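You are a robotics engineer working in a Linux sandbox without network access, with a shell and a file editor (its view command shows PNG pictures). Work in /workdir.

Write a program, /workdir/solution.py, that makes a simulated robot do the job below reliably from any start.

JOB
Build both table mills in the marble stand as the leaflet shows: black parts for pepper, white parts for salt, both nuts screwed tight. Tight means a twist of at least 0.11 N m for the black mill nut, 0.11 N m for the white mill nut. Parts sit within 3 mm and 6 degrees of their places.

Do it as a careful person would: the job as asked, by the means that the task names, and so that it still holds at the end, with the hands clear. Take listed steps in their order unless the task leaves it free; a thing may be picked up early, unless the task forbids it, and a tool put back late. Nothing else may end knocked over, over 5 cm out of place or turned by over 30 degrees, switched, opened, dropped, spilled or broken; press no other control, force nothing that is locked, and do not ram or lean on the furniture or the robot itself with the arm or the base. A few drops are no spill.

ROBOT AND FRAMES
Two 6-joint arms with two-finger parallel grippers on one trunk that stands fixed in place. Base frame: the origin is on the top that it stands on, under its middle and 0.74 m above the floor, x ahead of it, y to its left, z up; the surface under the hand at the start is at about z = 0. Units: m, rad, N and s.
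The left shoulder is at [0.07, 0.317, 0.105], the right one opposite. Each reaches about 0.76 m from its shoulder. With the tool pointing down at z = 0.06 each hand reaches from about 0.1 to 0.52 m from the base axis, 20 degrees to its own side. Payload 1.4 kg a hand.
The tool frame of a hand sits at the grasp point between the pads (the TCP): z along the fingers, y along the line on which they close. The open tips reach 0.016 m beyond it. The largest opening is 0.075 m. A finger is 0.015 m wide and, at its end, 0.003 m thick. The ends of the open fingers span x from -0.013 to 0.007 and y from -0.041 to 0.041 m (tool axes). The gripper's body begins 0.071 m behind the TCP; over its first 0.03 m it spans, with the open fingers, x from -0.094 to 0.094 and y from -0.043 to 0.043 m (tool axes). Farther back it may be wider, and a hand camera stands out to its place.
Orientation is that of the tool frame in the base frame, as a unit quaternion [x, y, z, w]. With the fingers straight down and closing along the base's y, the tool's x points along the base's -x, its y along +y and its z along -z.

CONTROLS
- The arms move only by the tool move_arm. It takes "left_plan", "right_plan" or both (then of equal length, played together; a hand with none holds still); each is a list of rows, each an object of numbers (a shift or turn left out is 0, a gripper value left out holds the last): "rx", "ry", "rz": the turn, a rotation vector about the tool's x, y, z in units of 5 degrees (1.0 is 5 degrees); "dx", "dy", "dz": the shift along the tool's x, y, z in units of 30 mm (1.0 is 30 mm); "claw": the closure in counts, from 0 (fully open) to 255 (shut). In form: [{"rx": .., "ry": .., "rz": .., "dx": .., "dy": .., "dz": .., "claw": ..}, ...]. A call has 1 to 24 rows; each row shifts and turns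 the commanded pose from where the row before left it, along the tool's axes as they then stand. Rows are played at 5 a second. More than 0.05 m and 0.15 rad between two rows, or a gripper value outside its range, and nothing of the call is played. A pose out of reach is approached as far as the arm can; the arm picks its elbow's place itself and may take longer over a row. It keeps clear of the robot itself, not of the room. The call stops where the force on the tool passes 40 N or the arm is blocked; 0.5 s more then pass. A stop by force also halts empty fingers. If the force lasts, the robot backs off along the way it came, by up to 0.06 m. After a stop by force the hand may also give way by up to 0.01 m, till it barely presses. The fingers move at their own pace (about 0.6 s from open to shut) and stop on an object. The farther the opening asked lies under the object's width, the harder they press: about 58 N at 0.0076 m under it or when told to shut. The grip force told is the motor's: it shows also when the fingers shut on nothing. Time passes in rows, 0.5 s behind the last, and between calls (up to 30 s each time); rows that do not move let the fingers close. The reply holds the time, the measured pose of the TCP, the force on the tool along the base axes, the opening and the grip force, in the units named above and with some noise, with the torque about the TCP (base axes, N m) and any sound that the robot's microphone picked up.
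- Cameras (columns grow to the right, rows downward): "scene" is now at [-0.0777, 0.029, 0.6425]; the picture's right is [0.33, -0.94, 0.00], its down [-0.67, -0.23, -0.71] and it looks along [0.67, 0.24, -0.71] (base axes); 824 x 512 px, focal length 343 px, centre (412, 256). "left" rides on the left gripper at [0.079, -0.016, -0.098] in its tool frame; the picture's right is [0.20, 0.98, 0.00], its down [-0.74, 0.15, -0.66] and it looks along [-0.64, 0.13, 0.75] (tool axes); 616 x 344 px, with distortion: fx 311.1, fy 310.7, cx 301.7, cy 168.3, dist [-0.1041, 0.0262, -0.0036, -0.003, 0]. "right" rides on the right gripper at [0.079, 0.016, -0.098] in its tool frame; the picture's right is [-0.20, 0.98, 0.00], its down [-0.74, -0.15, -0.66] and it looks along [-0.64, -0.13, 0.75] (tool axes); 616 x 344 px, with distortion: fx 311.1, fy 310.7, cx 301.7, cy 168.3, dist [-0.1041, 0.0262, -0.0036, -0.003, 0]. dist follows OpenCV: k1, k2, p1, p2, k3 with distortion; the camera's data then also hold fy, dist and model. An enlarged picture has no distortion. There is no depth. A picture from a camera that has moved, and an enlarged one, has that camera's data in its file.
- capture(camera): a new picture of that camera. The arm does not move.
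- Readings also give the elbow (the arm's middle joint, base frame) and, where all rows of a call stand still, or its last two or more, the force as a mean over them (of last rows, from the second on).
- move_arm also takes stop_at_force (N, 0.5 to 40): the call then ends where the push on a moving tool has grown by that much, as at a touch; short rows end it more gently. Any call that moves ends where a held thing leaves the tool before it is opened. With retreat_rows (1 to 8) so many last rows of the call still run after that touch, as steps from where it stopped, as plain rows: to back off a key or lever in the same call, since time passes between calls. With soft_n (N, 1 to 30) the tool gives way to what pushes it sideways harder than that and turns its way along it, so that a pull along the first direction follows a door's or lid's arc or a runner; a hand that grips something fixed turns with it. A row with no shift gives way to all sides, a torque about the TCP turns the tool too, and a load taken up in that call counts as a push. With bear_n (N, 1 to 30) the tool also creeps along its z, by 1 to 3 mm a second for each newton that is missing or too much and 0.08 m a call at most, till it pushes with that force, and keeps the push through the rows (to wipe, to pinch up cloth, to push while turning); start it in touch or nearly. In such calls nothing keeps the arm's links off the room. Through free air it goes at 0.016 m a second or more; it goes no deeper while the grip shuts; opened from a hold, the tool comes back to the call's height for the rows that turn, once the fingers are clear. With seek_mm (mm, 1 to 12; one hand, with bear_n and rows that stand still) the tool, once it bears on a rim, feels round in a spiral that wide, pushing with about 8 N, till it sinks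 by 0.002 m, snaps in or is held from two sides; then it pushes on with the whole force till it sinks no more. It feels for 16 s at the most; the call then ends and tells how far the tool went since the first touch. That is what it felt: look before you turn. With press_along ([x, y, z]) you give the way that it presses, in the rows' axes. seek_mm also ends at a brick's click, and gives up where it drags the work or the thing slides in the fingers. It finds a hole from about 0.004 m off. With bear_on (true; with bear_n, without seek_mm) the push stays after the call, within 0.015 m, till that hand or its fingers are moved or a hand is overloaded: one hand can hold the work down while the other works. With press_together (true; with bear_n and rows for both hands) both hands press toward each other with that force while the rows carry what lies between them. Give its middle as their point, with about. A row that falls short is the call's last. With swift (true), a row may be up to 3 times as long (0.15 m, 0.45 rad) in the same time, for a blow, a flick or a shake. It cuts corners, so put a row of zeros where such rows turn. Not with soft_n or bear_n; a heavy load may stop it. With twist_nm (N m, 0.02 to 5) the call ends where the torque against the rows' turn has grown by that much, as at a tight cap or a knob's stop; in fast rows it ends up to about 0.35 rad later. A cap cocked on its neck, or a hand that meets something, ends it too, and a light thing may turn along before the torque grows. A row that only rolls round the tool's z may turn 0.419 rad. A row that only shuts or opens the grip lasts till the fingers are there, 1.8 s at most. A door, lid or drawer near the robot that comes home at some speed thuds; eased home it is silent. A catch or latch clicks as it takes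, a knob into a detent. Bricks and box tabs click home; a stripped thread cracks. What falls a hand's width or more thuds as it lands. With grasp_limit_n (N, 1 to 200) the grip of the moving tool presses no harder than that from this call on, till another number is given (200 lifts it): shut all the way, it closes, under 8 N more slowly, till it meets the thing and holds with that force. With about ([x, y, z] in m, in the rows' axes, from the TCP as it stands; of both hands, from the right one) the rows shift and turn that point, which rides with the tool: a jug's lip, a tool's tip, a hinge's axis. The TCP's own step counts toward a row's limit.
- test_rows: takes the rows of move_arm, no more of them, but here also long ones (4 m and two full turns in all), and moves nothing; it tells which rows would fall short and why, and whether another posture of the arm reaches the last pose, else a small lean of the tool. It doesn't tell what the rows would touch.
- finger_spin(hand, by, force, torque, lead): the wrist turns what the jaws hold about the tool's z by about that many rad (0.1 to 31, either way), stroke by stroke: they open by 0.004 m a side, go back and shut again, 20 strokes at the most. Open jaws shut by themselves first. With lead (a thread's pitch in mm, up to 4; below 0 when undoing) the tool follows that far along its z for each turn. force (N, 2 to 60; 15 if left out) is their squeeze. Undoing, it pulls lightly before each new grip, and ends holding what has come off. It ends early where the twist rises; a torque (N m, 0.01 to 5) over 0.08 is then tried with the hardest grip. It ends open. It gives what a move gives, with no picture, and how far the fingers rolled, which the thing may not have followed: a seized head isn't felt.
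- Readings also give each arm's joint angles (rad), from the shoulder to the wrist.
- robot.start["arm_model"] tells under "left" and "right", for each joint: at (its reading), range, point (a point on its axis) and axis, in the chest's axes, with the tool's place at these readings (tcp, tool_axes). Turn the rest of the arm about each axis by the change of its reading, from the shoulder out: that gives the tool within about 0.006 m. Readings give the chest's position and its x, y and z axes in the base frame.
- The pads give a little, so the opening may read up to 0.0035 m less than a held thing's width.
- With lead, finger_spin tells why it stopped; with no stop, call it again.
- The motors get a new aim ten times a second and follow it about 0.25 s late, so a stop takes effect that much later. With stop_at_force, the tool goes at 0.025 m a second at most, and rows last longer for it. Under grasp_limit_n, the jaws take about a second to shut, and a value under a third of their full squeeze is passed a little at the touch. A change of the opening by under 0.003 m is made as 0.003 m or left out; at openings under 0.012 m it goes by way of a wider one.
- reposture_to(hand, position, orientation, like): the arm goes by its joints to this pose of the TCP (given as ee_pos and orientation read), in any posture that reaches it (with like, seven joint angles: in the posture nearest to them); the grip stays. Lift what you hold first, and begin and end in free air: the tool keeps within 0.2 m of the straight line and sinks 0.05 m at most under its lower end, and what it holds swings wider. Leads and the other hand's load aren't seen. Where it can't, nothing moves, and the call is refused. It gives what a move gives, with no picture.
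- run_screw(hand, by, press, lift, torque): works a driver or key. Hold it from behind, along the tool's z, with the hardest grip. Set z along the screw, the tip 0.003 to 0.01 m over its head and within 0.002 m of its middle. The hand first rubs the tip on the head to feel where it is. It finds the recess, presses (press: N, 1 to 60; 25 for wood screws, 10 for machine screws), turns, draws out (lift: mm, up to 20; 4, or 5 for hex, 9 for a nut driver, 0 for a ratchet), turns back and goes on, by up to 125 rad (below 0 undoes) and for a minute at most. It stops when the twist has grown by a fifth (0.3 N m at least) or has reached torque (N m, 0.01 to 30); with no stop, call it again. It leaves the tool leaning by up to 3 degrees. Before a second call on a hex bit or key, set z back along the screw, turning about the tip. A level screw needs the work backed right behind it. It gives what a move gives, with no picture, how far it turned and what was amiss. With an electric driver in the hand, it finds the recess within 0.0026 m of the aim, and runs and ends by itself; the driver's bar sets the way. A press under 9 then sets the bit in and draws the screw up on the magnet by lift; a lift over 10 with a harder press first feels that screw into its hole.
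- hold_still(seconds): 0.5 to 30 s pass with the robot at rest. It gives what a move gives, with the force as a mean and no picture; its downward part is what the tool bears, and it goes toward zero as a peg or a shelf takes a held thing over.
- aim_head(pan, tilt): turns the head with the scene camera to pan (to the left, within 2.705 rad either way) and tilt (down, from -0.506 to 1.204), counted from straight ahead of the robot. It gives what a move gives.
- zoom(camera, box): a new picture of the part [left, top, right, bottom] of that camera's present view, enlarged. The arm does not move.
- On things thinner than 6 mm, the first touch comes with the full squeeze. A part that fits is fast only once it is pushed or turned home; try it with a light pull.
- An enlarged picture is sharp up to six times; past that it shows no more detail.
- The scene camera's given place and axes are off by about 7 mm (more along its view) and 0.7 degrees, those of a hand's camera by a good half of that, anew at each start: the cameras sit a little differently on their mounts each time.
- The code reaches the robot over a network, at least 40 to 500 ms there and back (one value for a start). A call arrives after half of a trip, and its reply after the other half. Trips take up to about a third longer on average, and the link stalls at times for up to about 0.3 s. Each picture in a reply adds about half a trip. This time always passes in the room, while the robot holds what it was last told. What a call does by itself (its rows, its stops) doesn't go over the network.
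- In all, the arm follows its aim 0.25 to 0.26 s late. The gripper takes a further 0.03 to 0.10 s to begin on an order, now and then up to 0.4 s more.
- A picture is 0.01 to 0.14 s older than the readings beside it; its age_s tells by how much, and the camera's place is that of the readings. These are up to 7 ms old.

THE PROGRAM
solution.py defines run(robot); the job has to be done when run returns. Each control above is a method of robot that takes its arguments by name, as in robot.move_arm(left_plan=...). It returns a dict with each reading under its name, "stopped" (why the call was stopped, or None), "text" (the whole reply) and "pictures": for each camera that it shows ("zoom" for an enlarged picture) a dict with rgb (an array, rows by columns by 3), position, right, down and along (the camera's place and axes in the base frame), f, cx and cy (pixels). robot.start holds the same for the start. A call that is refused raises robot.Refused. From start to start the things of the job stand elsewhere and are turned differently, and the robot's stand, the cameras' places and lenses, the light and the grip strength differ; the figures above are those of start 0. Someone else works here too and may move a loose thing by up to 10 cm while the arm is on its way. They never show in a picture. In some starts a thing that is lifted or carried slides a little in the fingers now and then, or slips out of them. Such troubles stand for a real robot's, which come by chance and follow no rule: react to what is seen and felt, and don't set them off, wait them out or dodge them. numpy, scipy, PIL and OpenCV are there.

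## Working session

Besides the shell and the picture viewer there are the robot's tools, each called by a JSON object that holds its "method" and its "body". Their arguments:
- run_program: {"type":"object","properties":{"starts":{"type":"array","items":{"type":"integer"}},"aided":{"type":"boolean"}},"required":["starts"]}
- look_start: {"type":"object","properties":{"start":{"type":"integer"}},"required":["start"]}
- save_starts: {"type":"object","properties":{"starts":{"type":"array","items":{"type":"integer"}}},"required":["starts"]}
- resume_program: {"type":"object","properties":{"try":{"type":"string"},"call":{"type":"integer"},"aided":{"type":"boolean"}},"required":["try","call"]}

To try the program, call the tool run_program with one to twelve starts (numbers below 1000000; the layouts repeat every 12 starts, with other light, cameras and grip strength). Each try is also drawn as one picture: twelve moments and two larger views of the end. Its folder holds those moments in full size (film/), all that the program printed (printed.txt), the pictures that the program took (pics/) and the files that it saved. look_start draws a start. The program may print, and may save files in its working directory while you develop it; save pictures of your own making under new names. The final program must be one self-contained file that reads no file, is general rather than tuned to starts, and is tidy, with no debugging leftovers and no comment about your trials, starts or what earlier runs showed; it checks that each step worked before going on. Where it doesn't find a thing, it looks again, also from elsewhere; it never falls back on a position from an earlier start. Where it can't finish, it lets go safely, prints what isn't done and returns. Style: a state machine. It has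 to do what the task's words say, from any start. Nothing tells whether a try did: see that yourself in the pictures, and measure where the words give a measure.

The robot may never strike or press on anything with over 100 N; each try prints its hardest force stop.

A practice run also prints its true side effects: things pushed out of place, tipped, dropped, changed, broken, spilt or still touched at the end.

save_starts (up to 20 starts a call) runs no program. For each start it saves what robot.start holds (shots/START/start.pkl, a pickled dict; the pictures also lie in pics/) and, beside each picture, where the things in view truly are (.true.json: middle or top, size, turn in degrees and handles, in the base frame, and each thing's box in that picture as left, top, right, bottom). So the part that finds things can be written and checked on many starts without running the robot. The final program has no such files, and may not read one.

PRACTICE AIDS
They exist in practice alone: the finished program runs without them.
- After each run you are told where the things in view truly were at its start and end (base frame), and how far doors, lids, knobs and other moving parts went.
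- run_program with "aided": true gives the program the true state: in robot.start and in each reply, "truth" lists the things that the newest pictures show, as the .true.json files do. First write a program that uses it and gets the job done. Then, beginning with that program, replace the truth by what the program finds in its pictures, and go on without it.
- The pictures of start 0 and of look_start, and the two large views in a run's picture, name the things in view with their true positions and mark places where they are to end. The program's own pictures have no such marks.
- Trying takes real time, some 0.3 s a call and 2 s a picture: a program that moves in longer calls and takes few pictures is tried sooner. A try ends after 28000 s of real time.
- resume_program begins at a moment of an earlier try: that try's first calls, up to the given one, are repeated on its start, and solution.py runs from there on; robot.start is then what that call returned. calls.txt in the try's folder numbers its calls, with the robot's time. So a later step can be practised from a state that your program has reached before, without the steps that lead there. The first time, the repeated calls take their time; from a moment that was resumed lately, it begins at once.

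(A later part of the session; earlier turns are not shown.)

{"method": "run_program", "body": {"starts": [2,6,0,1], "aided": true}}

```text
start 2: the program ran to its end; ended at 1785 s after 1456 calls; force stops 0; side effects: none; picture: runs/027_start2/film.png
truly, at the start (base frame, m): marble mill stand middle [0.304, 0.42, 0.013], turned -92.0 degrees; peppercorn jar middle [0.406, 0.322, 0.074], turned -6.0 degrees; mill spring middle [0.357, 0.159, 0.008], turned -17.0 degrees; black grinding ring middle [0.275, 0.624, 0.012], turned -71.0 degrees; black grinding cone middle [0.127, 0.495, 0.01], turned -115.0 degrees; steel mill crown middle [0.31, 0.053, 0.025], turned -144.0 degrees; rock salt jar middle [0.137, -0.029, 0.074], turned 165.0 degrees; mill spring middle [0.56, 0.514, 0.008], turned 93.0 degrees; white grinding ring middle [0.35, 0.582, 0.012], turned -179.0 degrees; white grinding cone middle [0.393, 0.078, 0.01], turned -159.0 degrees; steel mill crown middle [0.338, 0.236, 0.025], turned 138.0 degrees; white mill nut middle [0.414, 0.225, 0.009], turned 76.0 degrees; red crossbar middle [0.35, -0.25, 0.021], turned 0.0 degrees; black thumb nut middle [0.415, -0.38, 0.009], turned -180.0 degrees; bar rest middle [0.35, -0.205, 0.007], turned 0.0 degrees; funnel bridge middle [0.35, -0.165, 0.018], turned 0.0 degrees
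truly, at the end (base frame, m): marble mill stand middle [0.305, 0.42, 0.013], turned -92.0 degrees; peppercorn jar middle [0.316, 0.474, 0.086], turned 7.0 degrees; black grinding ring middle [0.316, 0.474, 0.12], turned -91.0 degrees; black grinding cone middle [0.315, 0.474, 0.134], turned -124.0 degrees; steel mill crown middle [0.316, 0.474, 0.127], turned -78.0 degrees; rock salt jar middle [0.311, 0.366, 0.086], turned 122.0 degrees; mill spring middle [0.311, 0.366, 0.116], turned -66.0 degrees; white grinding ring middle [0.311, 0.366, 0.12], turned 20.0 degrees; steel mill crown middle [0.311, 0.366, 0.127], turned 18.0 degrees; white mill nut middle [0.311, 0.366, 0.16], turned -9.0 degrees

start 6: the program ran to its end; ended at 1226 s after 996 calls; force stops 0; side effects: none; picture: runs/027_start6/film.png
truly, at the start (base frame, m): marble mill stand middle [0.395, 0.281, 0.013], turned 92.0 degrees; peppercorn jar middle [0.456, -0.12, 0.074], turned 90.0 degrees; mill spring middle [0.238, 0.095, 0.017], turned -112.0 degrees; black grinding ring middle [0.436, -0.045, 0.012], turned 68.0 degrees; black grinding cone middle [0.125, 0.014, 0.01], turned -112.0 degrees; steel mill crown middle [0.493, -0.294, 0.025], turned 43.0 degrees; rock salt jar middle [0.276, -0.214, 0.074], turned 151.0 degrees; mill spring middle [0.483, 0.184, 0.008], turned 120.0 degrees; white grinding ring middle [0.524, 0.258, 0.012], turned 119.0 degrees; white grinding cone middle [0.105, 0.143, 0.01], turned 12.0 degrees; steel mill crown middle [0.326, 0.047, 0.025], turned 95.0 degrees; black mill nut middle [0.138, 0.237, 0.009], turned -56.0 degrees; white mill nut middle [0.263, -0.009, 0.009], turned -8.0 degrees; funnel bridge middle [0.4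, -0.415, 0.018], turned 0.0 degrees; bar rest middle [0.4, -0.455, 0.007], turned 0.0 degrees; mill parts board middle [0.256, 0.184, 0.01], turned -91.0 degrees
truly, at the end (base frame, m): marble mill stand middle [0.396, 0.281, 0.013], turned 92.0 degrees; peppercorn jar middle [0.391, 0.226, 0.086], turned 95.0 degrees; steel mill crown middle [0.391, 0.227, 0.127], turned 148.0 degrees; rock salt jar middle [0.388, 0.337, 0.086], turned -167.0 degrees; mill spring middle [0.39, 0.227, 0.116], turned 76.0 degrees; white grinding ring middle [0.388, 0.337, 0.12], turned 66.0 degrees; steel mill crown middle [0.388, 0.337, 0.127], turned 127.0 degrees; black mill nut middle [0.391, 0.226, 0.16], turned -119.0 degrees; white mill nut middle [0.388, 0.337, 0.16], turned 78.0 degrees

start 0: the program ran to its end; ended at 1072 s after 930 calls; force stops 0; side effects: none; picture: runs/027_start0/film.png
truly, at the start (base frame, m): marble mill stand middle [0.369, 0.289, 0.013], turned -86.0 degrees; peppercorn jar middle [0.52, -0.117, 0.074], turned 154.0 degrees; mill spring middle [0.138, 0.457, 0.008], turned 65.0 degrees; black grinding ring middle [0.351, 0.465, 0.012], turned -31.0 degrees; black grinding cone middle [0.281, 0.469, 0.01], turned 119.0 degrees; steel mill crown middle [0.451, 0.103, 0.025], turned 59.0 degrees; rock salt jar middle [0.335, 0.073, 0.074], turned -123.0 degrees; white grinding ring middle [0.574, 0.466, 0.012], turned 4.0 degrees; white grinding cone middle [0.421, 0.439, 0.01], turned -165.0 degrees; steel mill crown middle [0.47, 0.013, 0.025], turned 148.0 degrees; black mill nut middle [0.473, 0.509, 0.009], turned -36.0 degrees; white mill nut middle [0.479, 0.214, 0.009], turned -27.0 degrees; red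 crossbar middle [0.4, -0.3, 0.021], turned 0.0 degrees; bar rest middle [0.4, -0.255, 0.007], turned 0.0 degrees; funnel bridge middle [0.4, -0.215, 0.018], turned 0.0 degrees; black thumb nut middle [0.465, -0.43, 0.009], turned -180.0 degrees
truly, at the end (base frame, m): marble mill stand middle [0.369, 0.289, 0.013], turned -86.0 degrees; peppercorn jar middle [0.375, 0.344, 0.086], turned -101.0 degrees; mill spring middle [0.138, 0.457, 0.008], turned 65.0 degrees; black grinding ring middle [0.351, 0.465, 0.012], turned -31.0 degrees; black grinding cone middle [0.281, 0.469, 0.01], turned 119.0 degrees; steel mill crown middle [0.466, 0.094, 0.025], turned 59.0 degrees; rock salt jar middle [0.441, 0.151, 0.025], turned -39.0 degrees; mill spring middle [0.487, 0.372, 0.008], turned -167.0 degrees; white grinding ring middle [0.574, 0.466, 0.012], turned 4.0 degrees; white grinding cone middle [0.421, 0.439, 0.01], turned -165.0 degrees; steel mill crown middle [0.47, 0.013, 0.025], turned 148.0 degrees; black mill nut middle [0.473, 0.509, 0.009], turned -36.0 degrees; white mill nut middle [0.479, 0.214, 0.009], turned -27.0 degrees

start 1: the program ran to its end; ended at 1277 s after 1086 calls; force stops 0; side effects: none; picture: runs/027_start1/film.png
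truly, at the start (base frame, m): marble mill stand middle [0.312, 0.384, 0.013], turned -88.0 degrees; peppercorn jar middle [0.242, 0.067, 0.074], turned -109.0 degrees; mill spring middle [0.375, 0.201, 0.008], turned 155.0 degrees; black grinding ring middle [0.216, 0.576, 0.012], turned -27.0 degrees; black grinding cone middle [0.235, 0.187, 0.01], turned -142.0 degrees; steel mill crown middle [0.332, 0.037, 0.025], turned -16.0 degrees; rock salt jar middle [0.148, 0.178, 0.074], turned 73.0 degrees; mill spring middle [0.14, 0.485, 0.008], turned 35.0 degrees; white grinding ring middle [0.413, 0.468, 0.012], turned 43.0 degrees; white grinding cone middle [0.294, 0.238, 0.01], turned 167.0 degrees; steel mill crown middle [0.333, 0.143, 0.025], turned 11.0 degrees; black mill nut middle [0.325, 0.584, 0.009], turned -145.0 degrees; white mill nut middle [0.447, 0.168, 0.009], turned 34.0 degrees; red crossbar middle [0.35, -0.25, 0.021], turned 0.0 degrees; black thumb nut middle [0.415, -0.38, 0.009], turned -180.0 degrees; bar rest middle [0.35, -0.205, 0.007], turned 0.0 degrees
truly, at the end (base frame, m): marble mill stand middle [0.313, 0.384, 0.013], turned -88.0 degrees; peppercorn jar middle [0.319, 0.441, 0.086], turned 104.0 degrees; mill spring middle [0.324, 0.33, 0.116], turned 117.0 degrees; steel mill crown middle [0.323, 0.33, 0.127], turned 111.0 degrees; rock salt jar middle [0.324, 0.33, 0.086], turned -61.0 degrees; white grinding ring middle [0.323, 0.329, 0.12], turned 141.0 degrees; steel mill crown middle [0.319, 0.441, 0.127], turned -110.0 degrees; black mill nut middle [0.319, 0.441, 0.16], turned 39.0 degrees; white mill nut middle [0.324, 0.33, 0.16], turned -95.0 degrees
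```

```bash
cd /workdir/dev; ls; python sm.py 027; wc -l p*.py
```

```text
__pycache__
build.sh
crops.py
dbg.py
e1.py
e2.py
e3.py
e4.py
e5.py
ed.py
emu.py
exp_aided1.py
g.sh
geo.py
gr.py
hc.py
kin0.py
lay.py
lg.sh
lib0.py
mill.py
mont.py
ov.py
ovs.py
p1_base.py
p2_vision.py
p3_arm.py
p4_world.py
p5_survey.py
p6_plan.py
p7_scout.py
p8_pick.py
p9_fit.py
p9_job.py
pics.py
rec.py
rep.py
show.py
sm.py
stub.py
t1.py
t10.py
t11.py
t12.py
t13.py
t14.py
t15.py
t16.py
t17.py
t18.py
t19.py
t2.py
t20.py
t21.py
t22.py
t23.py
t24.py
t25.py
t26.py
t27.py
t28.py
t29.py
t3.py
t4.py
t5.py
t6.py
t7.py
t8.py
t9.py
vt.py
027_start0 jap:o/5e0.7 
   @144  deliver: the left arm stopped in row 9 (left hand): the held thing left the tool
   @147  check: the jar is not seen on the salt mill
   S228 
   @232  shove white jar [55. -0.  0.]
   S284 
   @289  shove white jar [51.7 18.8  0. ]
   S336 
   @340  shove white jar [55. -0.  0.]
   @340  pick: the white jar is not where it was seen
   S386 S399 
   @372  choose: neither hand can get at the white jar
   S439 S448 S459 S470 S477 S488 S498 S505 S512 S519 S525 S536 S544 S553 S560 S569 S579 S592 S599 S608 S615 S624 S632 S639 S647 S656 S662 S669 S677 S687 S693 S693 
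   @429  search: a white jar is nowhere to be seen
   S736 S745 S758 
   @763  shove white jar [51.7 18.8  0. ]
   S813 S824 
   @828  shove white jar [55. -0.  0.]
   S873 
   @877  shove white jar [51.7 18.8  0. ]
   @877  pick: the white jar is not where it was seen
   S922 
   @925  shove white jar [51.7 18.8  0. ]
   @925  pick: the white jar is not where it was seen
   @928  not done: the pepper mill lacks its spring, ring, cone, crown, nut
   @928  not done: the salt mill lacks its jar, spring, ring, cone, crown, nut
   [930 t1072 cpu467] END
027_start1 jap:o/10e0.8 jas:o/5e1.1 spp:oo/9e0.3 sps:xxxoo/11e1.5 rip:xo/12e0.9 ris:xo/10e0.1 cop:oo/7e0.8 cos:oo/6e0.7 crp:oxo/9e0.5 
   ! 638 ['heard: thud']
   @637  deliver: the left arm stopped in row 14 (left hand): the held thing left the tool
   @701  pick: the steel crown was lost from sight
   crs:oo/9e0.7 nup:o/6e0.8 tight(21+1.5,1.5,1.5,1.6,1.1,.12,.12 h140.05) nus:o/6e0.4 tight(23+1.5,1.5,1.0,.06,.06 h140.41) 
   @1084  both mills are built
   [1086 t1277 cpu179] END
027_start2 jap:xxxo/8e0.5 jas:o/6e1.0 spp:oo/8e2.6 S248 sps:oo/6e0.9 
   @317 xxxxxxxxxxxxxxxx fit_in: the ring keeps catching on the pepper mill
   rip:o/37e0.4 ris:o/9e0.4 cop:oxxxo/11e0.7 cos:oo/6e0.4 crp:oo/10e0.7 crs:oo/11e0.7 nus:o/7e1.2 tight(24+1.5,.8,.29,.31 h140.25) S1022 S1029 R18 R9 R15 
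   @1088  shove black nut [  9.6 -54.2   0. ]
   @1098  choose: neither hand can get at the black nut
   S1141 
   @1134  choose: neither hand can get at the black nut
   S1165 
   @1158  choose: neither hand can get at the black nut
   S1192 
   @1185  choose: neither hand can get at the black nut
   S1218 
   @1209  choose: neither hand can get at the black nut
   S1246 
   @1239  choose: neither hand can get at the black nut
   S1271 
   @1264  choose: neither hand can get at the black nut
   S1296 
   @1289  choose: neither hand can get at the black nut
   S1324 
   @1316  choose: neither hand can get at the black nut
   S1349 
   @1342  choose: neither hand can get at the black nut
   S1374 
   @1367  choose: neither hand can get at the black nut
   S1402 
   @1395  choose: neither hand can get at the black nut
   S1427 
   @1420  choose: neither hand can get at the black nut
   S1454 
   @1447  choose: neither hand can get at the black nut
   @1456  not done: the pepper mill lacks its nut
   [1456 t1784 cpu321] END
027_start6 jas:o/6e1.3 jap:o/6e1.7 sps:oxxxo/10e2.2 spp:oo/6e0.6 ris:o/8e1.1 rip:o/8e0.8 cos:oxo/7e0.6 cop:oxxo/8e0.7 crs:oo/8e1.2 crp:xxoo/14e0.7 nus:o/7e0.5 tight(21+1.5,1.5,1.5,.09,.07 h140.1) 
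   @816  deliver: the left arm stopped in row 7 (left hand): the held thing left the tool
   nup:o/7e0.5 tight(17+1.5,1.5,1.5,1.5,1.5,1.6,1.1,.18,.23 h139.68) 
   @994  both mills are built
   [996 t1225 cpu154] END
   127 p1_base.py
   494 p2_vision.py
   335 p3_arm.py
   152 p4_world.py
   286 p5_survey.py
   151 p6_plan.py
    94 p7_scout.py
   281 p8_pick.py
   416 p9_fit.py
   181 p9_job.py
    16 pics.py
  2533 total
```

```bash
cd /workdir; ls runs | tail -20
```

```text
019_start3
020_start2
020_start4
020_start6
020_start8
021_start11
021_start2
021_start7
021_start9
022_start9
023_start2
024_start2
025_start10
025_start2
025_start9
026_start9
027_start0
027_start1
027_start2
027_start6
```

```bash
cd /workdir/dev; cat p1_base.py p3_arm.py
```

```text
"""Builds a pepper mill and a salt mill in their marble stand.

The left hand assembles. The right hand fetches what the left cannot reach and lends its camera
for a view from the side. Lengths are in m and angles in rad, unless a name or a note says mm.
"""
import contextlib
import copy
import itertools
import re

import cv2
import numpy as np
from scipy import ndimage
from scipy.linalg import block_diag
from scipy.sparse.csgraph import shortest_path
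from scipy.spatial import ConvexHull
from scipy.spatial.distance import cdist
from scipy.spatial.transform import Rotation

MM = 0.001
UP = np.array([0.0, 0.0, 1.0])


class Trouble(Exception):
    """A step did not work; the state machine decides what is tried next."""


# ---------------------------------------------------------------------------------- geometry

def vec(*values):
    return np.array(values, float)


def norm(v):
    return np.sqrt(np.einsum("...i,...i", v, v))


def unit(v):
    return v / np.maximum(norm(v), 1e-12)[..., None]


def wrap(angle):
    return (angle + np.pi) % (2 * np.pi) - np.pi


def level(angle):
    """The level direction with this bearing."""
    return vec(np.cos(angle), np.sin(angle), 0.0)


def bearing(v):
    return np.arctan2(v[..., 1], v[..., 0])


def at_height(point, z):
    return vec(point[0], point[1], z)


def grid(*ranges):
    return [values.ravel() for values in np.meshgrid(*ranges, indexing="ij")]


def rot(rotvec):
    return Rotation.from_rotvec(rotvec).as_matrix()


def rotvec_of(matrix):
    return Rotation.from_matrix(matrix).as_rotvec()


def angle_between(a, b):
    return np.arctan2(norm(np.cross(a, b)), np.sum(a * b, axis=-1))


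def turn_onto(a, b):
    """The shortest turn that takes direction a to direction b, as a rotation vector."""
    axis = np.cross(a, b)
    if norm(axis) < 1e-9:
        axis = np.cross(a, vec(0.6, 0.8, 0.0))
    return unit(axis) * angle_between(a, b)


def lopsided(way, along, across):
    """An ellipsoid, as a matrix, that reaches `along` this way and `across` all others."""
    return across * np.eye(3) + (along - across) * np.outer(unit(way), unit(way))


class Pose:
    """A place p and axes R (as columns)."""

    def __init__(self, p, R=None):
        self.p = np.array(p, float)
        self.R = np.eye(3) if R is None else np.array(R, float)

    @staticmethod
    def along(p, axis):
        return Pose(p, rot(turn_onto(UP, axis)))

    @property
    def axis(self):
        return self.R[:, 2]

    def point(self, local):
        return np.asarray(local) @ self.R.T + self.p

    def local(self, points):
        return (np.asarray(points) - self.p) @ self.R

    def on_axis(self, height):
        return self.p + self.axis * height

    def __mul__(self, other):
        return Pose(self.point(other.p), self.R @ other.R)

    def inverse(self):
        return Pose(-self.p @ self.R, self.R.T)

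    def shifted(self, shift):
        return Pose(self.p + shift, self.R)

    def turned(self, rotvec, about):
        R = rot(rotvec)
        return Pose(about + R @ (self.p - about), R @ self.R)


ORIGIN = Pose(np.zeros(3))


# ---------------------------------------------------------------------------------- the robot

TIPS = vec(-0.002, 0.0, 0.016)      # the point between the fingertips, in the tool's frame
WIDEST = 0.075


def pointing(yaw, lean, side=0.0):
    """Tool axes that point down, lean by `lean` toward the bearing `yaw` and by `side` to its left; takes arrays too."""
    yaw, lean, side = np.broadcast_arrays(yaw, lean, side)
    turns = Rotation.from_euler("yxz", np.c_[-lean.ravel(), side.ravel(), yaw.ravel()]).as_matrix()
    return (turns * vec(-1, 1, -1)).reshape(yaw.shape + (3, 3))


def tips_at(point, R):
    return Pose(point - R @ TIPS, R)


class Chain:
    """An arm's kinematics, for arrays of postures: azimuth, shoulder, elbow, pitch, yaw and roll."""

    UPPER, FORE, FORE_BEND, WRIST = 0.264, 0.2522, 0.2402, 0.074
    TOOL = vec(0.044, 0.0, 0.1663)
    LOW = vec(-2.5, -1.536, 0.25, -1.536, -1.536, -2.06)
    HIGH = vec(2.5, 2.06, 3.054, 1.536, 1.536, 2.06)

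    def __init__(self, side):
        self.side, self.base = side, vec(0.06, 0.3 * side, 0.0)

    def links(self, q):
        """The tool's place and axes, the joints' places and the direction of the yaw joint."""
        q = np.moveaxis(np.asarray(q), -1, 0)[..., None]
        ahead = np.cos(q[0]) * vec(1, 0, 0) + np.sin(q[0]) * vec(0, 1, 0)

        def tilted(angle):
            return ahead * np.sin(angle) + UP * np.cos(angle)

        shoulder = self.base + 0.02 * ahead + 0.105 * UP
        elbow = shoulder + self.UPPER * tilted(q[1])
        knuckle = elbow + self.FORE * tilted(q[1] + q[2] - self.FORE_BEND)
        link, pin = tilted(q[1] + q[2] + q[3]), tilted(q[1] + q[2] + q[3] - np.pi / 2)
        wrist = knuckle + self.WRIST * link
        z = link * np.cos(q[4]) + np.cross(UP, ahead) * np.sin(q[4])
        x = -pin * np.cos(q[5]) - np.cross(z, pin) * np.sin(q[5])
        R = np.stack([x, np.cross(z, x), z], axis=-1)
        return wrist + R @ self.TOOL, R, (shoulder, elbow, knuckle, wrist), pin

    def solve(self, p, R):
        """The postures for these tool poses, and how far (rad) each lies inside the arm's limits."""
        wrist = p - R @ self.TOOL - self.base
        azimuth, out = bearing(wrist), norm(wrist[..., :2])
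        ahead = unit(wrist * vec(1, 1, 0))
        x, z = R[..., 0], R[..., 2]
        tilt = np.arctan2(np.sum(z * ahead, axis=-1), z[..., 2]) % (2 * np.pi)
        yaw = np.arcsin(np.clip(np.sum(z * np.cross(UP, ahead), axis=-1), -1, 1))
        pin = UP * np.sin(tilt)[..., None] - ahead * np.cos(tilt)[..., None]
        roll = np.arctan2(-np.sum(x * np.cross(z, pin), axis=-1), -np.sum(x * pin, axis=-1))
        u, v = out - 0.02 - self.WRIST * np.sin(tilt), wrist[..., 2] - 0.105 - self.WRIST * np.cos(tilt)
        bend = np.arccos(np.clip((u * u + v * v - self.UPPER ** 2 - self.FORE ** 2) / (2 * self.UPPER * self.FORE), -1, 1))
        shoulder = np.arctan2(u, v) - np.arctan2(self.FORE * np.sin(bend), self.UPPER + self.FORE * np.cos(bend))
        elbow = bend + self.FORE_BEND
        q = np.stack([azimuth, shoulder, elbow, tilt - shoulder - elbow, yaw, roll], axis=-1)
        return q, np.minimum(np.minimum(q - self.LOW, self.HIGH - q).min(axis=-1), 4 * (out - 0.05))

    def hand_balls(self, opening):
        """Balls (x, y, z, radius) in the tool's frame that fill the hand; the first 16 are the fingers' ends."""
        finger = [(0, 2, 12, 5), (2, 4, 1, 7), (-12, 3, 0, 8), (0, 7, -15, 10), (-18, 6, -15, 10), (-33, 4, -17, 8),
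                  (-4, 13, -35, 15), (-28, 11, -35, 14), (-52, 8, -38, 12), (-4, 15, -55, 17), (-30, 14, -55, 17),
                  (-56, 10, -55, 16), (-81, 6, -57, 14)]
        balls = [(x, side * (opening / MM / 2 + y), z, r) for x, y, z, r in finger for side in (-1, 1)]
        balls += [(x, y, -72, 18) for x in (-80, -55, -30, -4) for y in (-30, 0, 30)]
        balls += [(-44, 0, z, 31) for z in (-100, -130, -160)]
        balls += [(28, 0, -90, 15), (55, -8 * self.side, -95, 15), (86, -18 * self.side, -106, 22)]
        return np.array(balls) * MM

    def balls(self, q, carried):
        """Centres and radii of balls that fill the arm: those `carried` in the tool's frame, then the links'."""
        p, R, (shoulder, elbow, knuckle, wrist), pin = self.links(q)
        links = [(wrist + 0.04 * pin, 0.037), (wrist + 0.072 * pin, 0.037), (knuckle, 0.048), (elbow, 0.055)]
        links += [(elbow + (knuckle - elbow) * t, 0.048) for t in (0.25, 0.5, 0.75)]
        links += [(shoulder + (elbow - shoulder) * t, 0.042) for t in (0.75, 0.5, 0.25)] + [(shoulder, 0.055)]
        centres = np.concatenate([p[..., None, :] + carried[:, :3] @ np.swapaxes(R, -1, -2),
                                  np.stack([centre for centre, _ in links], axis=-2)], axis=-2)
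        return centres, np.r_[carried[:, 3], [radius for _, radius in links]]


class Link:
    """The calls to the robot, and its latest readings."""

    def __init__(self, robot):
        self.robot, self.readings = robot, dict(robot.start)

    def call(self, control, **arguments):
        try:
            reply = getattr(self.robot, control)(**arguments)
        except self.robot.Refused as refusal:
            raise Trouble(f"{control} was refused: {refusal}") from None
        self.readings.update(reply)
        return reply


class Camera:
    """Takes enlarged pictures of chosen spots. `error` is where, by its given place, it sees the base frame."""

    def __init__(self, link, name):
        self.link, self.name, self.error = link, name, ORIGIN
        self.whole = View(link.call("capture", camera=name)["pictures"][name])

    def nominal(self, points):
        """Where these points would have to be for the first picture to show them as the next one will."""
        return self.error.point(points)

    def mounting_error(self):
        return np.zeros(3)

    def enlarge(self, pixel, times):
        half = self.whole.size / (2 * np.clip(times, 1.0, 6.0))
        middle = np.clip(pixel, half, self.whole.size - half)
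        box = [float(v) for v in (*(middle - half), *(middle + half))]
        view = View(self.link.call("zoom", camera=self.name, box=box)["pictures"]["zoom"])
        view.eye, view.axes = self.error.local(view.eye + self.mounting_error()), view.axes @ self.error.R
        return view

    def look(self, points, border):
        """A picture that holds these points and `border` (m) around them."""
        points = self.nominal(np.atleast_2d(points))
        pixels = self.whole.project(points)
        pad = border * self.whole.f / max(self.whole.depth(points).min(), 0.03)
        low, high = pixels.min(axis=0) - pad, pixels.max(axis=0) + pad
        return self.enlarge((low + high) / 2, (self.whole.size / (high - low)).min())


class HeadCamera(Camera):
    """Looks down on the whole table; the plates under the arms show how far off its given place is."""

    def __init__(self, link):
        link.call("aim_head", pan=0.15, tilt=1.0)
        super().__init__(link, "scene")
        view = self.look(PLATES.corners, 0.03)
        fit = Fit(view, PLATES, ORIGIN, 0.015, vec(0.03, 0.012, 0.025), pivot=view.eye[2]).run(6)
        if fit.score > 0.5:
            self.error = fit.pose


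class HandCamera(Camera):
    """Its pictures are placed by the arm's readings and by `shift`, its measured offset on the mount."""

    def __init__(self, arm):
        super().__init__(arm.link, arm.name)
        self.arm, self.first_pose, self.shift, self.trust = arm, arm.pose, np.zeros(3), 0.6
        self.place = arm.pose.local(self.whole.eye)
        self.sight = unit(self.whole.axes[2] - 0.2 * self.whole.axes[1]) @ arm.pose.R

    def nominal(self, points):
        return self.first_pose.point(self.arm.pose.local(super().nominal(points)) - self.shift)

    def mounting_error(self):
        return self.arm.pose.R @ self.shift

    def frames(self, local):
        """Whether points, given in the tool's frame, show in the picture beyond the fingers."""
        pixels = self.whole.project(self.first_pose.point(local))
        return self.whole.holds(pixels, 30) & (pixels[..., 1] < 0.6 * self.whole.size[1])

    def with_bearings(self, landmarks, screens):
        """A copy, good while the arm stands, whose error is measured by known (shape, pose) pairs if they show."""
        view = self.enlarge(self.whole.size / 2, 1.0)
        middle = Pose(view.on_plane(view.size * (0.5, 0.35)))
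        fit = rough_fit(view, Group([(shape, middle.inverse() * pose) for shape, pose in landmarks]), middle, screens)
        camera = copy.copy(self)
        camera.error = fit.pose * middle.inverse() if fit.score > 0.55 else ORIGIN
        return camera

    def true_up(self):
        """Measures the camera's offset by where it sees its own fingertips; the clearest measurement holds."""
        pose = self.arm.pose
        fit = Fit(self.look(pose.point(vec(0, 0, -0.005)), 0.045), fingertips(self.arm.opening), pose, 0.005, 0.005).run(2)
        if fit.score > self.trust:
            self.trust, self.shift = fit.score, self.shift - pose.local(fit.pose.p)


class Arm:
    """Moves one arm through poses that are given as the readings give them."""

    STEP, TURN = 0.035, 0.13

    def __init__(self, link, name, side):
        self.link, self.name, self.chain = link, name, Chain(side)
        self.camera = HandCamera(self)
        self.load = None        # the Thing in the fingers
        self.grip = self.first_grip = None      # its pose in the tool's frame: now, and as it was taken

    def reading(self, what):
        return np.array(self.link.readings[f"{self.name}_{what}"], float)

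    @property
    def pose(self):
        return Pose(self.reading("ee_pos"), Rotation.from_quat(self.reading("orientation")).as_matrix())

    @property
    def opening(self):
        return float(self.reading("gripper_width"))

    @property
    def posture(self):
        return self.chain.solve(self.pose.p, self.pose.R)[0]

    def body(self, shrink=1.0):
        """The arm as it stands, as a (shape, pose) pair."""
        centres, radii = self.chain.balls(self.posture, self.chain.hand_balls(self.opening))
        return Balls(centres, radii * shrink), ORIGIN

    def fingers(self):
        """The fingers as they stand, as (shape, pose) pairs."""
        pose = self.pose
        return [(block, pose * Pose((0, side * self.opening / 2, 0))) for side in (-1, 1) for block in FINGERS[side]]

    def screens(self, camera):
        """The arm as far as it may hide things from this camera."""
        if camera is not self.camera:
            return [self.body(0.85)]
        centres, radii = self.chain.balls(self.posture, np.zeros((0, 4)))
        return self.fingers() + [(PALM, self.pose), (Balls(centres, 0.85 * radii), ORIGIN)]

    @staticmethod
    def rows(poses):
        rows = []
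        for a, b in zip(poses, poses[1:]):
            step = np.r_[a.local(b.p) / 0.03, rotvec_of(a.R.T @ b.R) / np.radians(5)]
            rows.append(dict(zip(("dx", "dy", "dz", "rx", "ry", "rz"), map(float, step))))
        return rows

    @staticmethod
    def claw_row(opening):
        return {"claw": float(np.clip(255 * (1 - opening / WIDEST), 0, 255))}

    def play(self, rows, **options):
        """Plays rows. Tells whether a stop that was asked for ended them; any other stop is a Trouble."""
        options = {name: value for name, value in options.items() if value is not None}
        for first in range(0, len(rows), 24):
            stopped = self.link.call("move_arm", **{f"{self.name}_plan": rows[first:first + 24]}, **options)["stopped"]
            if stopped and "asked" not in stopped:
                raise Trouble(f"the {self.name} arm {stopped.split(';')[0]}")
            if stopped:
                return True
        return False

    def reaches(self, poses):
        """Whether the robot, which keeps clear of its body by rules of its own, would take the tool through these poses."""
        first = self.chain.solve(poses[0].p, poses[0].R)[0]
        lead = [Pose(*self.chain.links(q)[:2]) for q in np.linspace(self.posture, first, 6, endpoint=False)]
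        short = re.search(r"short: row ([\d, ]+)", self.link.call("test_rows", **{f"{self.name}_plan": self.rows(lead + poses)})["text"])
        return not short or max(map(int, re.findall(r"\d+", short.group(1)))) < len(lead)

    def line(self, start, goal, step, turn):
        swing = rotvec_of(goal.R @ start.R.T)
        count = int(max(norm(goal.p - start.p) / step, norm(swing) / turn)) + 1
        return [Pose(start.p + (goal.p - start.p) * t, rot(swing * t) @ start.R) for t in np.linspace(0, 1, count + 1)]

    def slide(self, goal, step=0.015, **options):
        """Moves in a straight line; tells whether a touch stopped it."""
        return self.play(self.rows(self.line(self.pose, goal, step, 0.1)), **options)

    def settle(self, goal, tolerance=1.0 * MM):
        """Moves in a straight line, and again for what the soft joints left over."""
        for _ in range(3):
            self.slide(goal)
            if norm(self.pose.p - goal.p) < tolerance:
                break
        if norm(self.pose.p - goal.p) > 0.008:
            raise Trouble(f"the {self.name} arm fell short of its goal")

    def sweep(self, postures):
        """Moves evenly from posture to posture, slowly at the ends."""
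        poses = [Pose(*self.chain.links(postures[0])[:2])]
        for a, b in zip(postures, postures[1:]):
            p, R = self.chain.links(np.linspace(a, b, 200))[:2]
            turns = Rotation.from_matrix(R[1:] @ np.swapaxes(R[:-1], 1, 2)).magnitude()
            effort = np.r_[0, np.cumsum(np.maximum(norm(np.diff(p, axis=0)) / self.STEP, turns / self.TURN))]
            marks = np.linspace(0, effort[-1], int(effort[-1]) + 2)
            marks = np.sort(np.r_[marks[1:], 0.3 * marks[1], marks[-1] - 0.3 * marks[1]])
            for t in np.interp(marks, effort, np.linspace(0, 1, 200)):
                poses.append(Pose(*self.chain.links(a + (b - a) * t)[:2]))
        self.play(self.rows(poses))

    def open(self, opening):
        if abs(opening - self.opening) > 0.003:
            self.play([self.claw_row(opening)])

    @staticmethod
    def centred(grip, shape):
        """A part's pose in the tool's frame, drawn to the middle between the fingers."""
        held = grip.on_axis(np.clip(grip.local(TIPS)[2], 0, shape.height))
        return grip.turned(turn_onto(grip.axis, grip.axis * vec(1, 0, 1)), held).shifted(vec(0, -held[1], 0))

    def take(self, thing, pose, force):
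        """Shuts the fingers on a part that was seen at this pose."""
        grip = self.centred(self.pose.inverse() * pose, thing.shape)
        self.play([self.claw_row(0.0)], grasp_limit_n=force)
        self.load, self.grip, self.first_grip = thing, grip, grip
        if not self.holding():
            self.let_go()
            raise Trouble(f"the {self.name} hand got no hold of the {thing}")

    def review_grip(self, screens=()):
        """Fits the held part, which may have slid or turned between the fingers but cannot have moved through them."""
        shape, across, screens = self.load.shape, self.pose.R[:, 1], self.fingers() + list(screens)

        def fitted(view, grip, slide, turn):
            guess = self.pose * self.centred(grip, shape)
            return Fit(view, shape, guess, lopsided(across, 0.0008, slide), lopsided(across, turn, 0.015), screens).run()

        corners = (self.pose * self.grip).point(shape.corners)
        fit = fitted(self.camera.look(corners, 0.008), self.grip, 0.0012, 0.025)
        others = [fitted(fit.view, self.first_grip, 0.004, 0.12)] if fit.score < 0.7 else []
        if max(one.score for one in [fit] + others) < 0.5:
            view = self.camera.look(corners, 0.008 + shape.height / 2)
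            others += [fitted(view, self.first_grip.turned(vec(0, turn, 0), TIPS), 0.005, 0.12) for turn in (-0.75, -0.5, -0.25, 0.25, 0.5, 0.75)]
        moved = [one for one in others if one.score > 0.55 and one.evidence > fit.evidence + 0.1]
        fit = max(moved, key=lambda one: one.evidence, default=fit)
        if fit.score < 0.42:
            return None
        self.grip = self.pose.inverse() * fit.pose
        return fit

    def holding(self):
        return self.load is not None and -0.0085 < self.opening - 2 * self.load.shape.radius < 0.003

    def check_load(self):
        if self.load and not self.holding():
            raise Trouble(f"the {self.name} hand has lost its hold of the {self.load}")

    def let_go(self):
        self.open(self.load.opening)
        self.load = None
```

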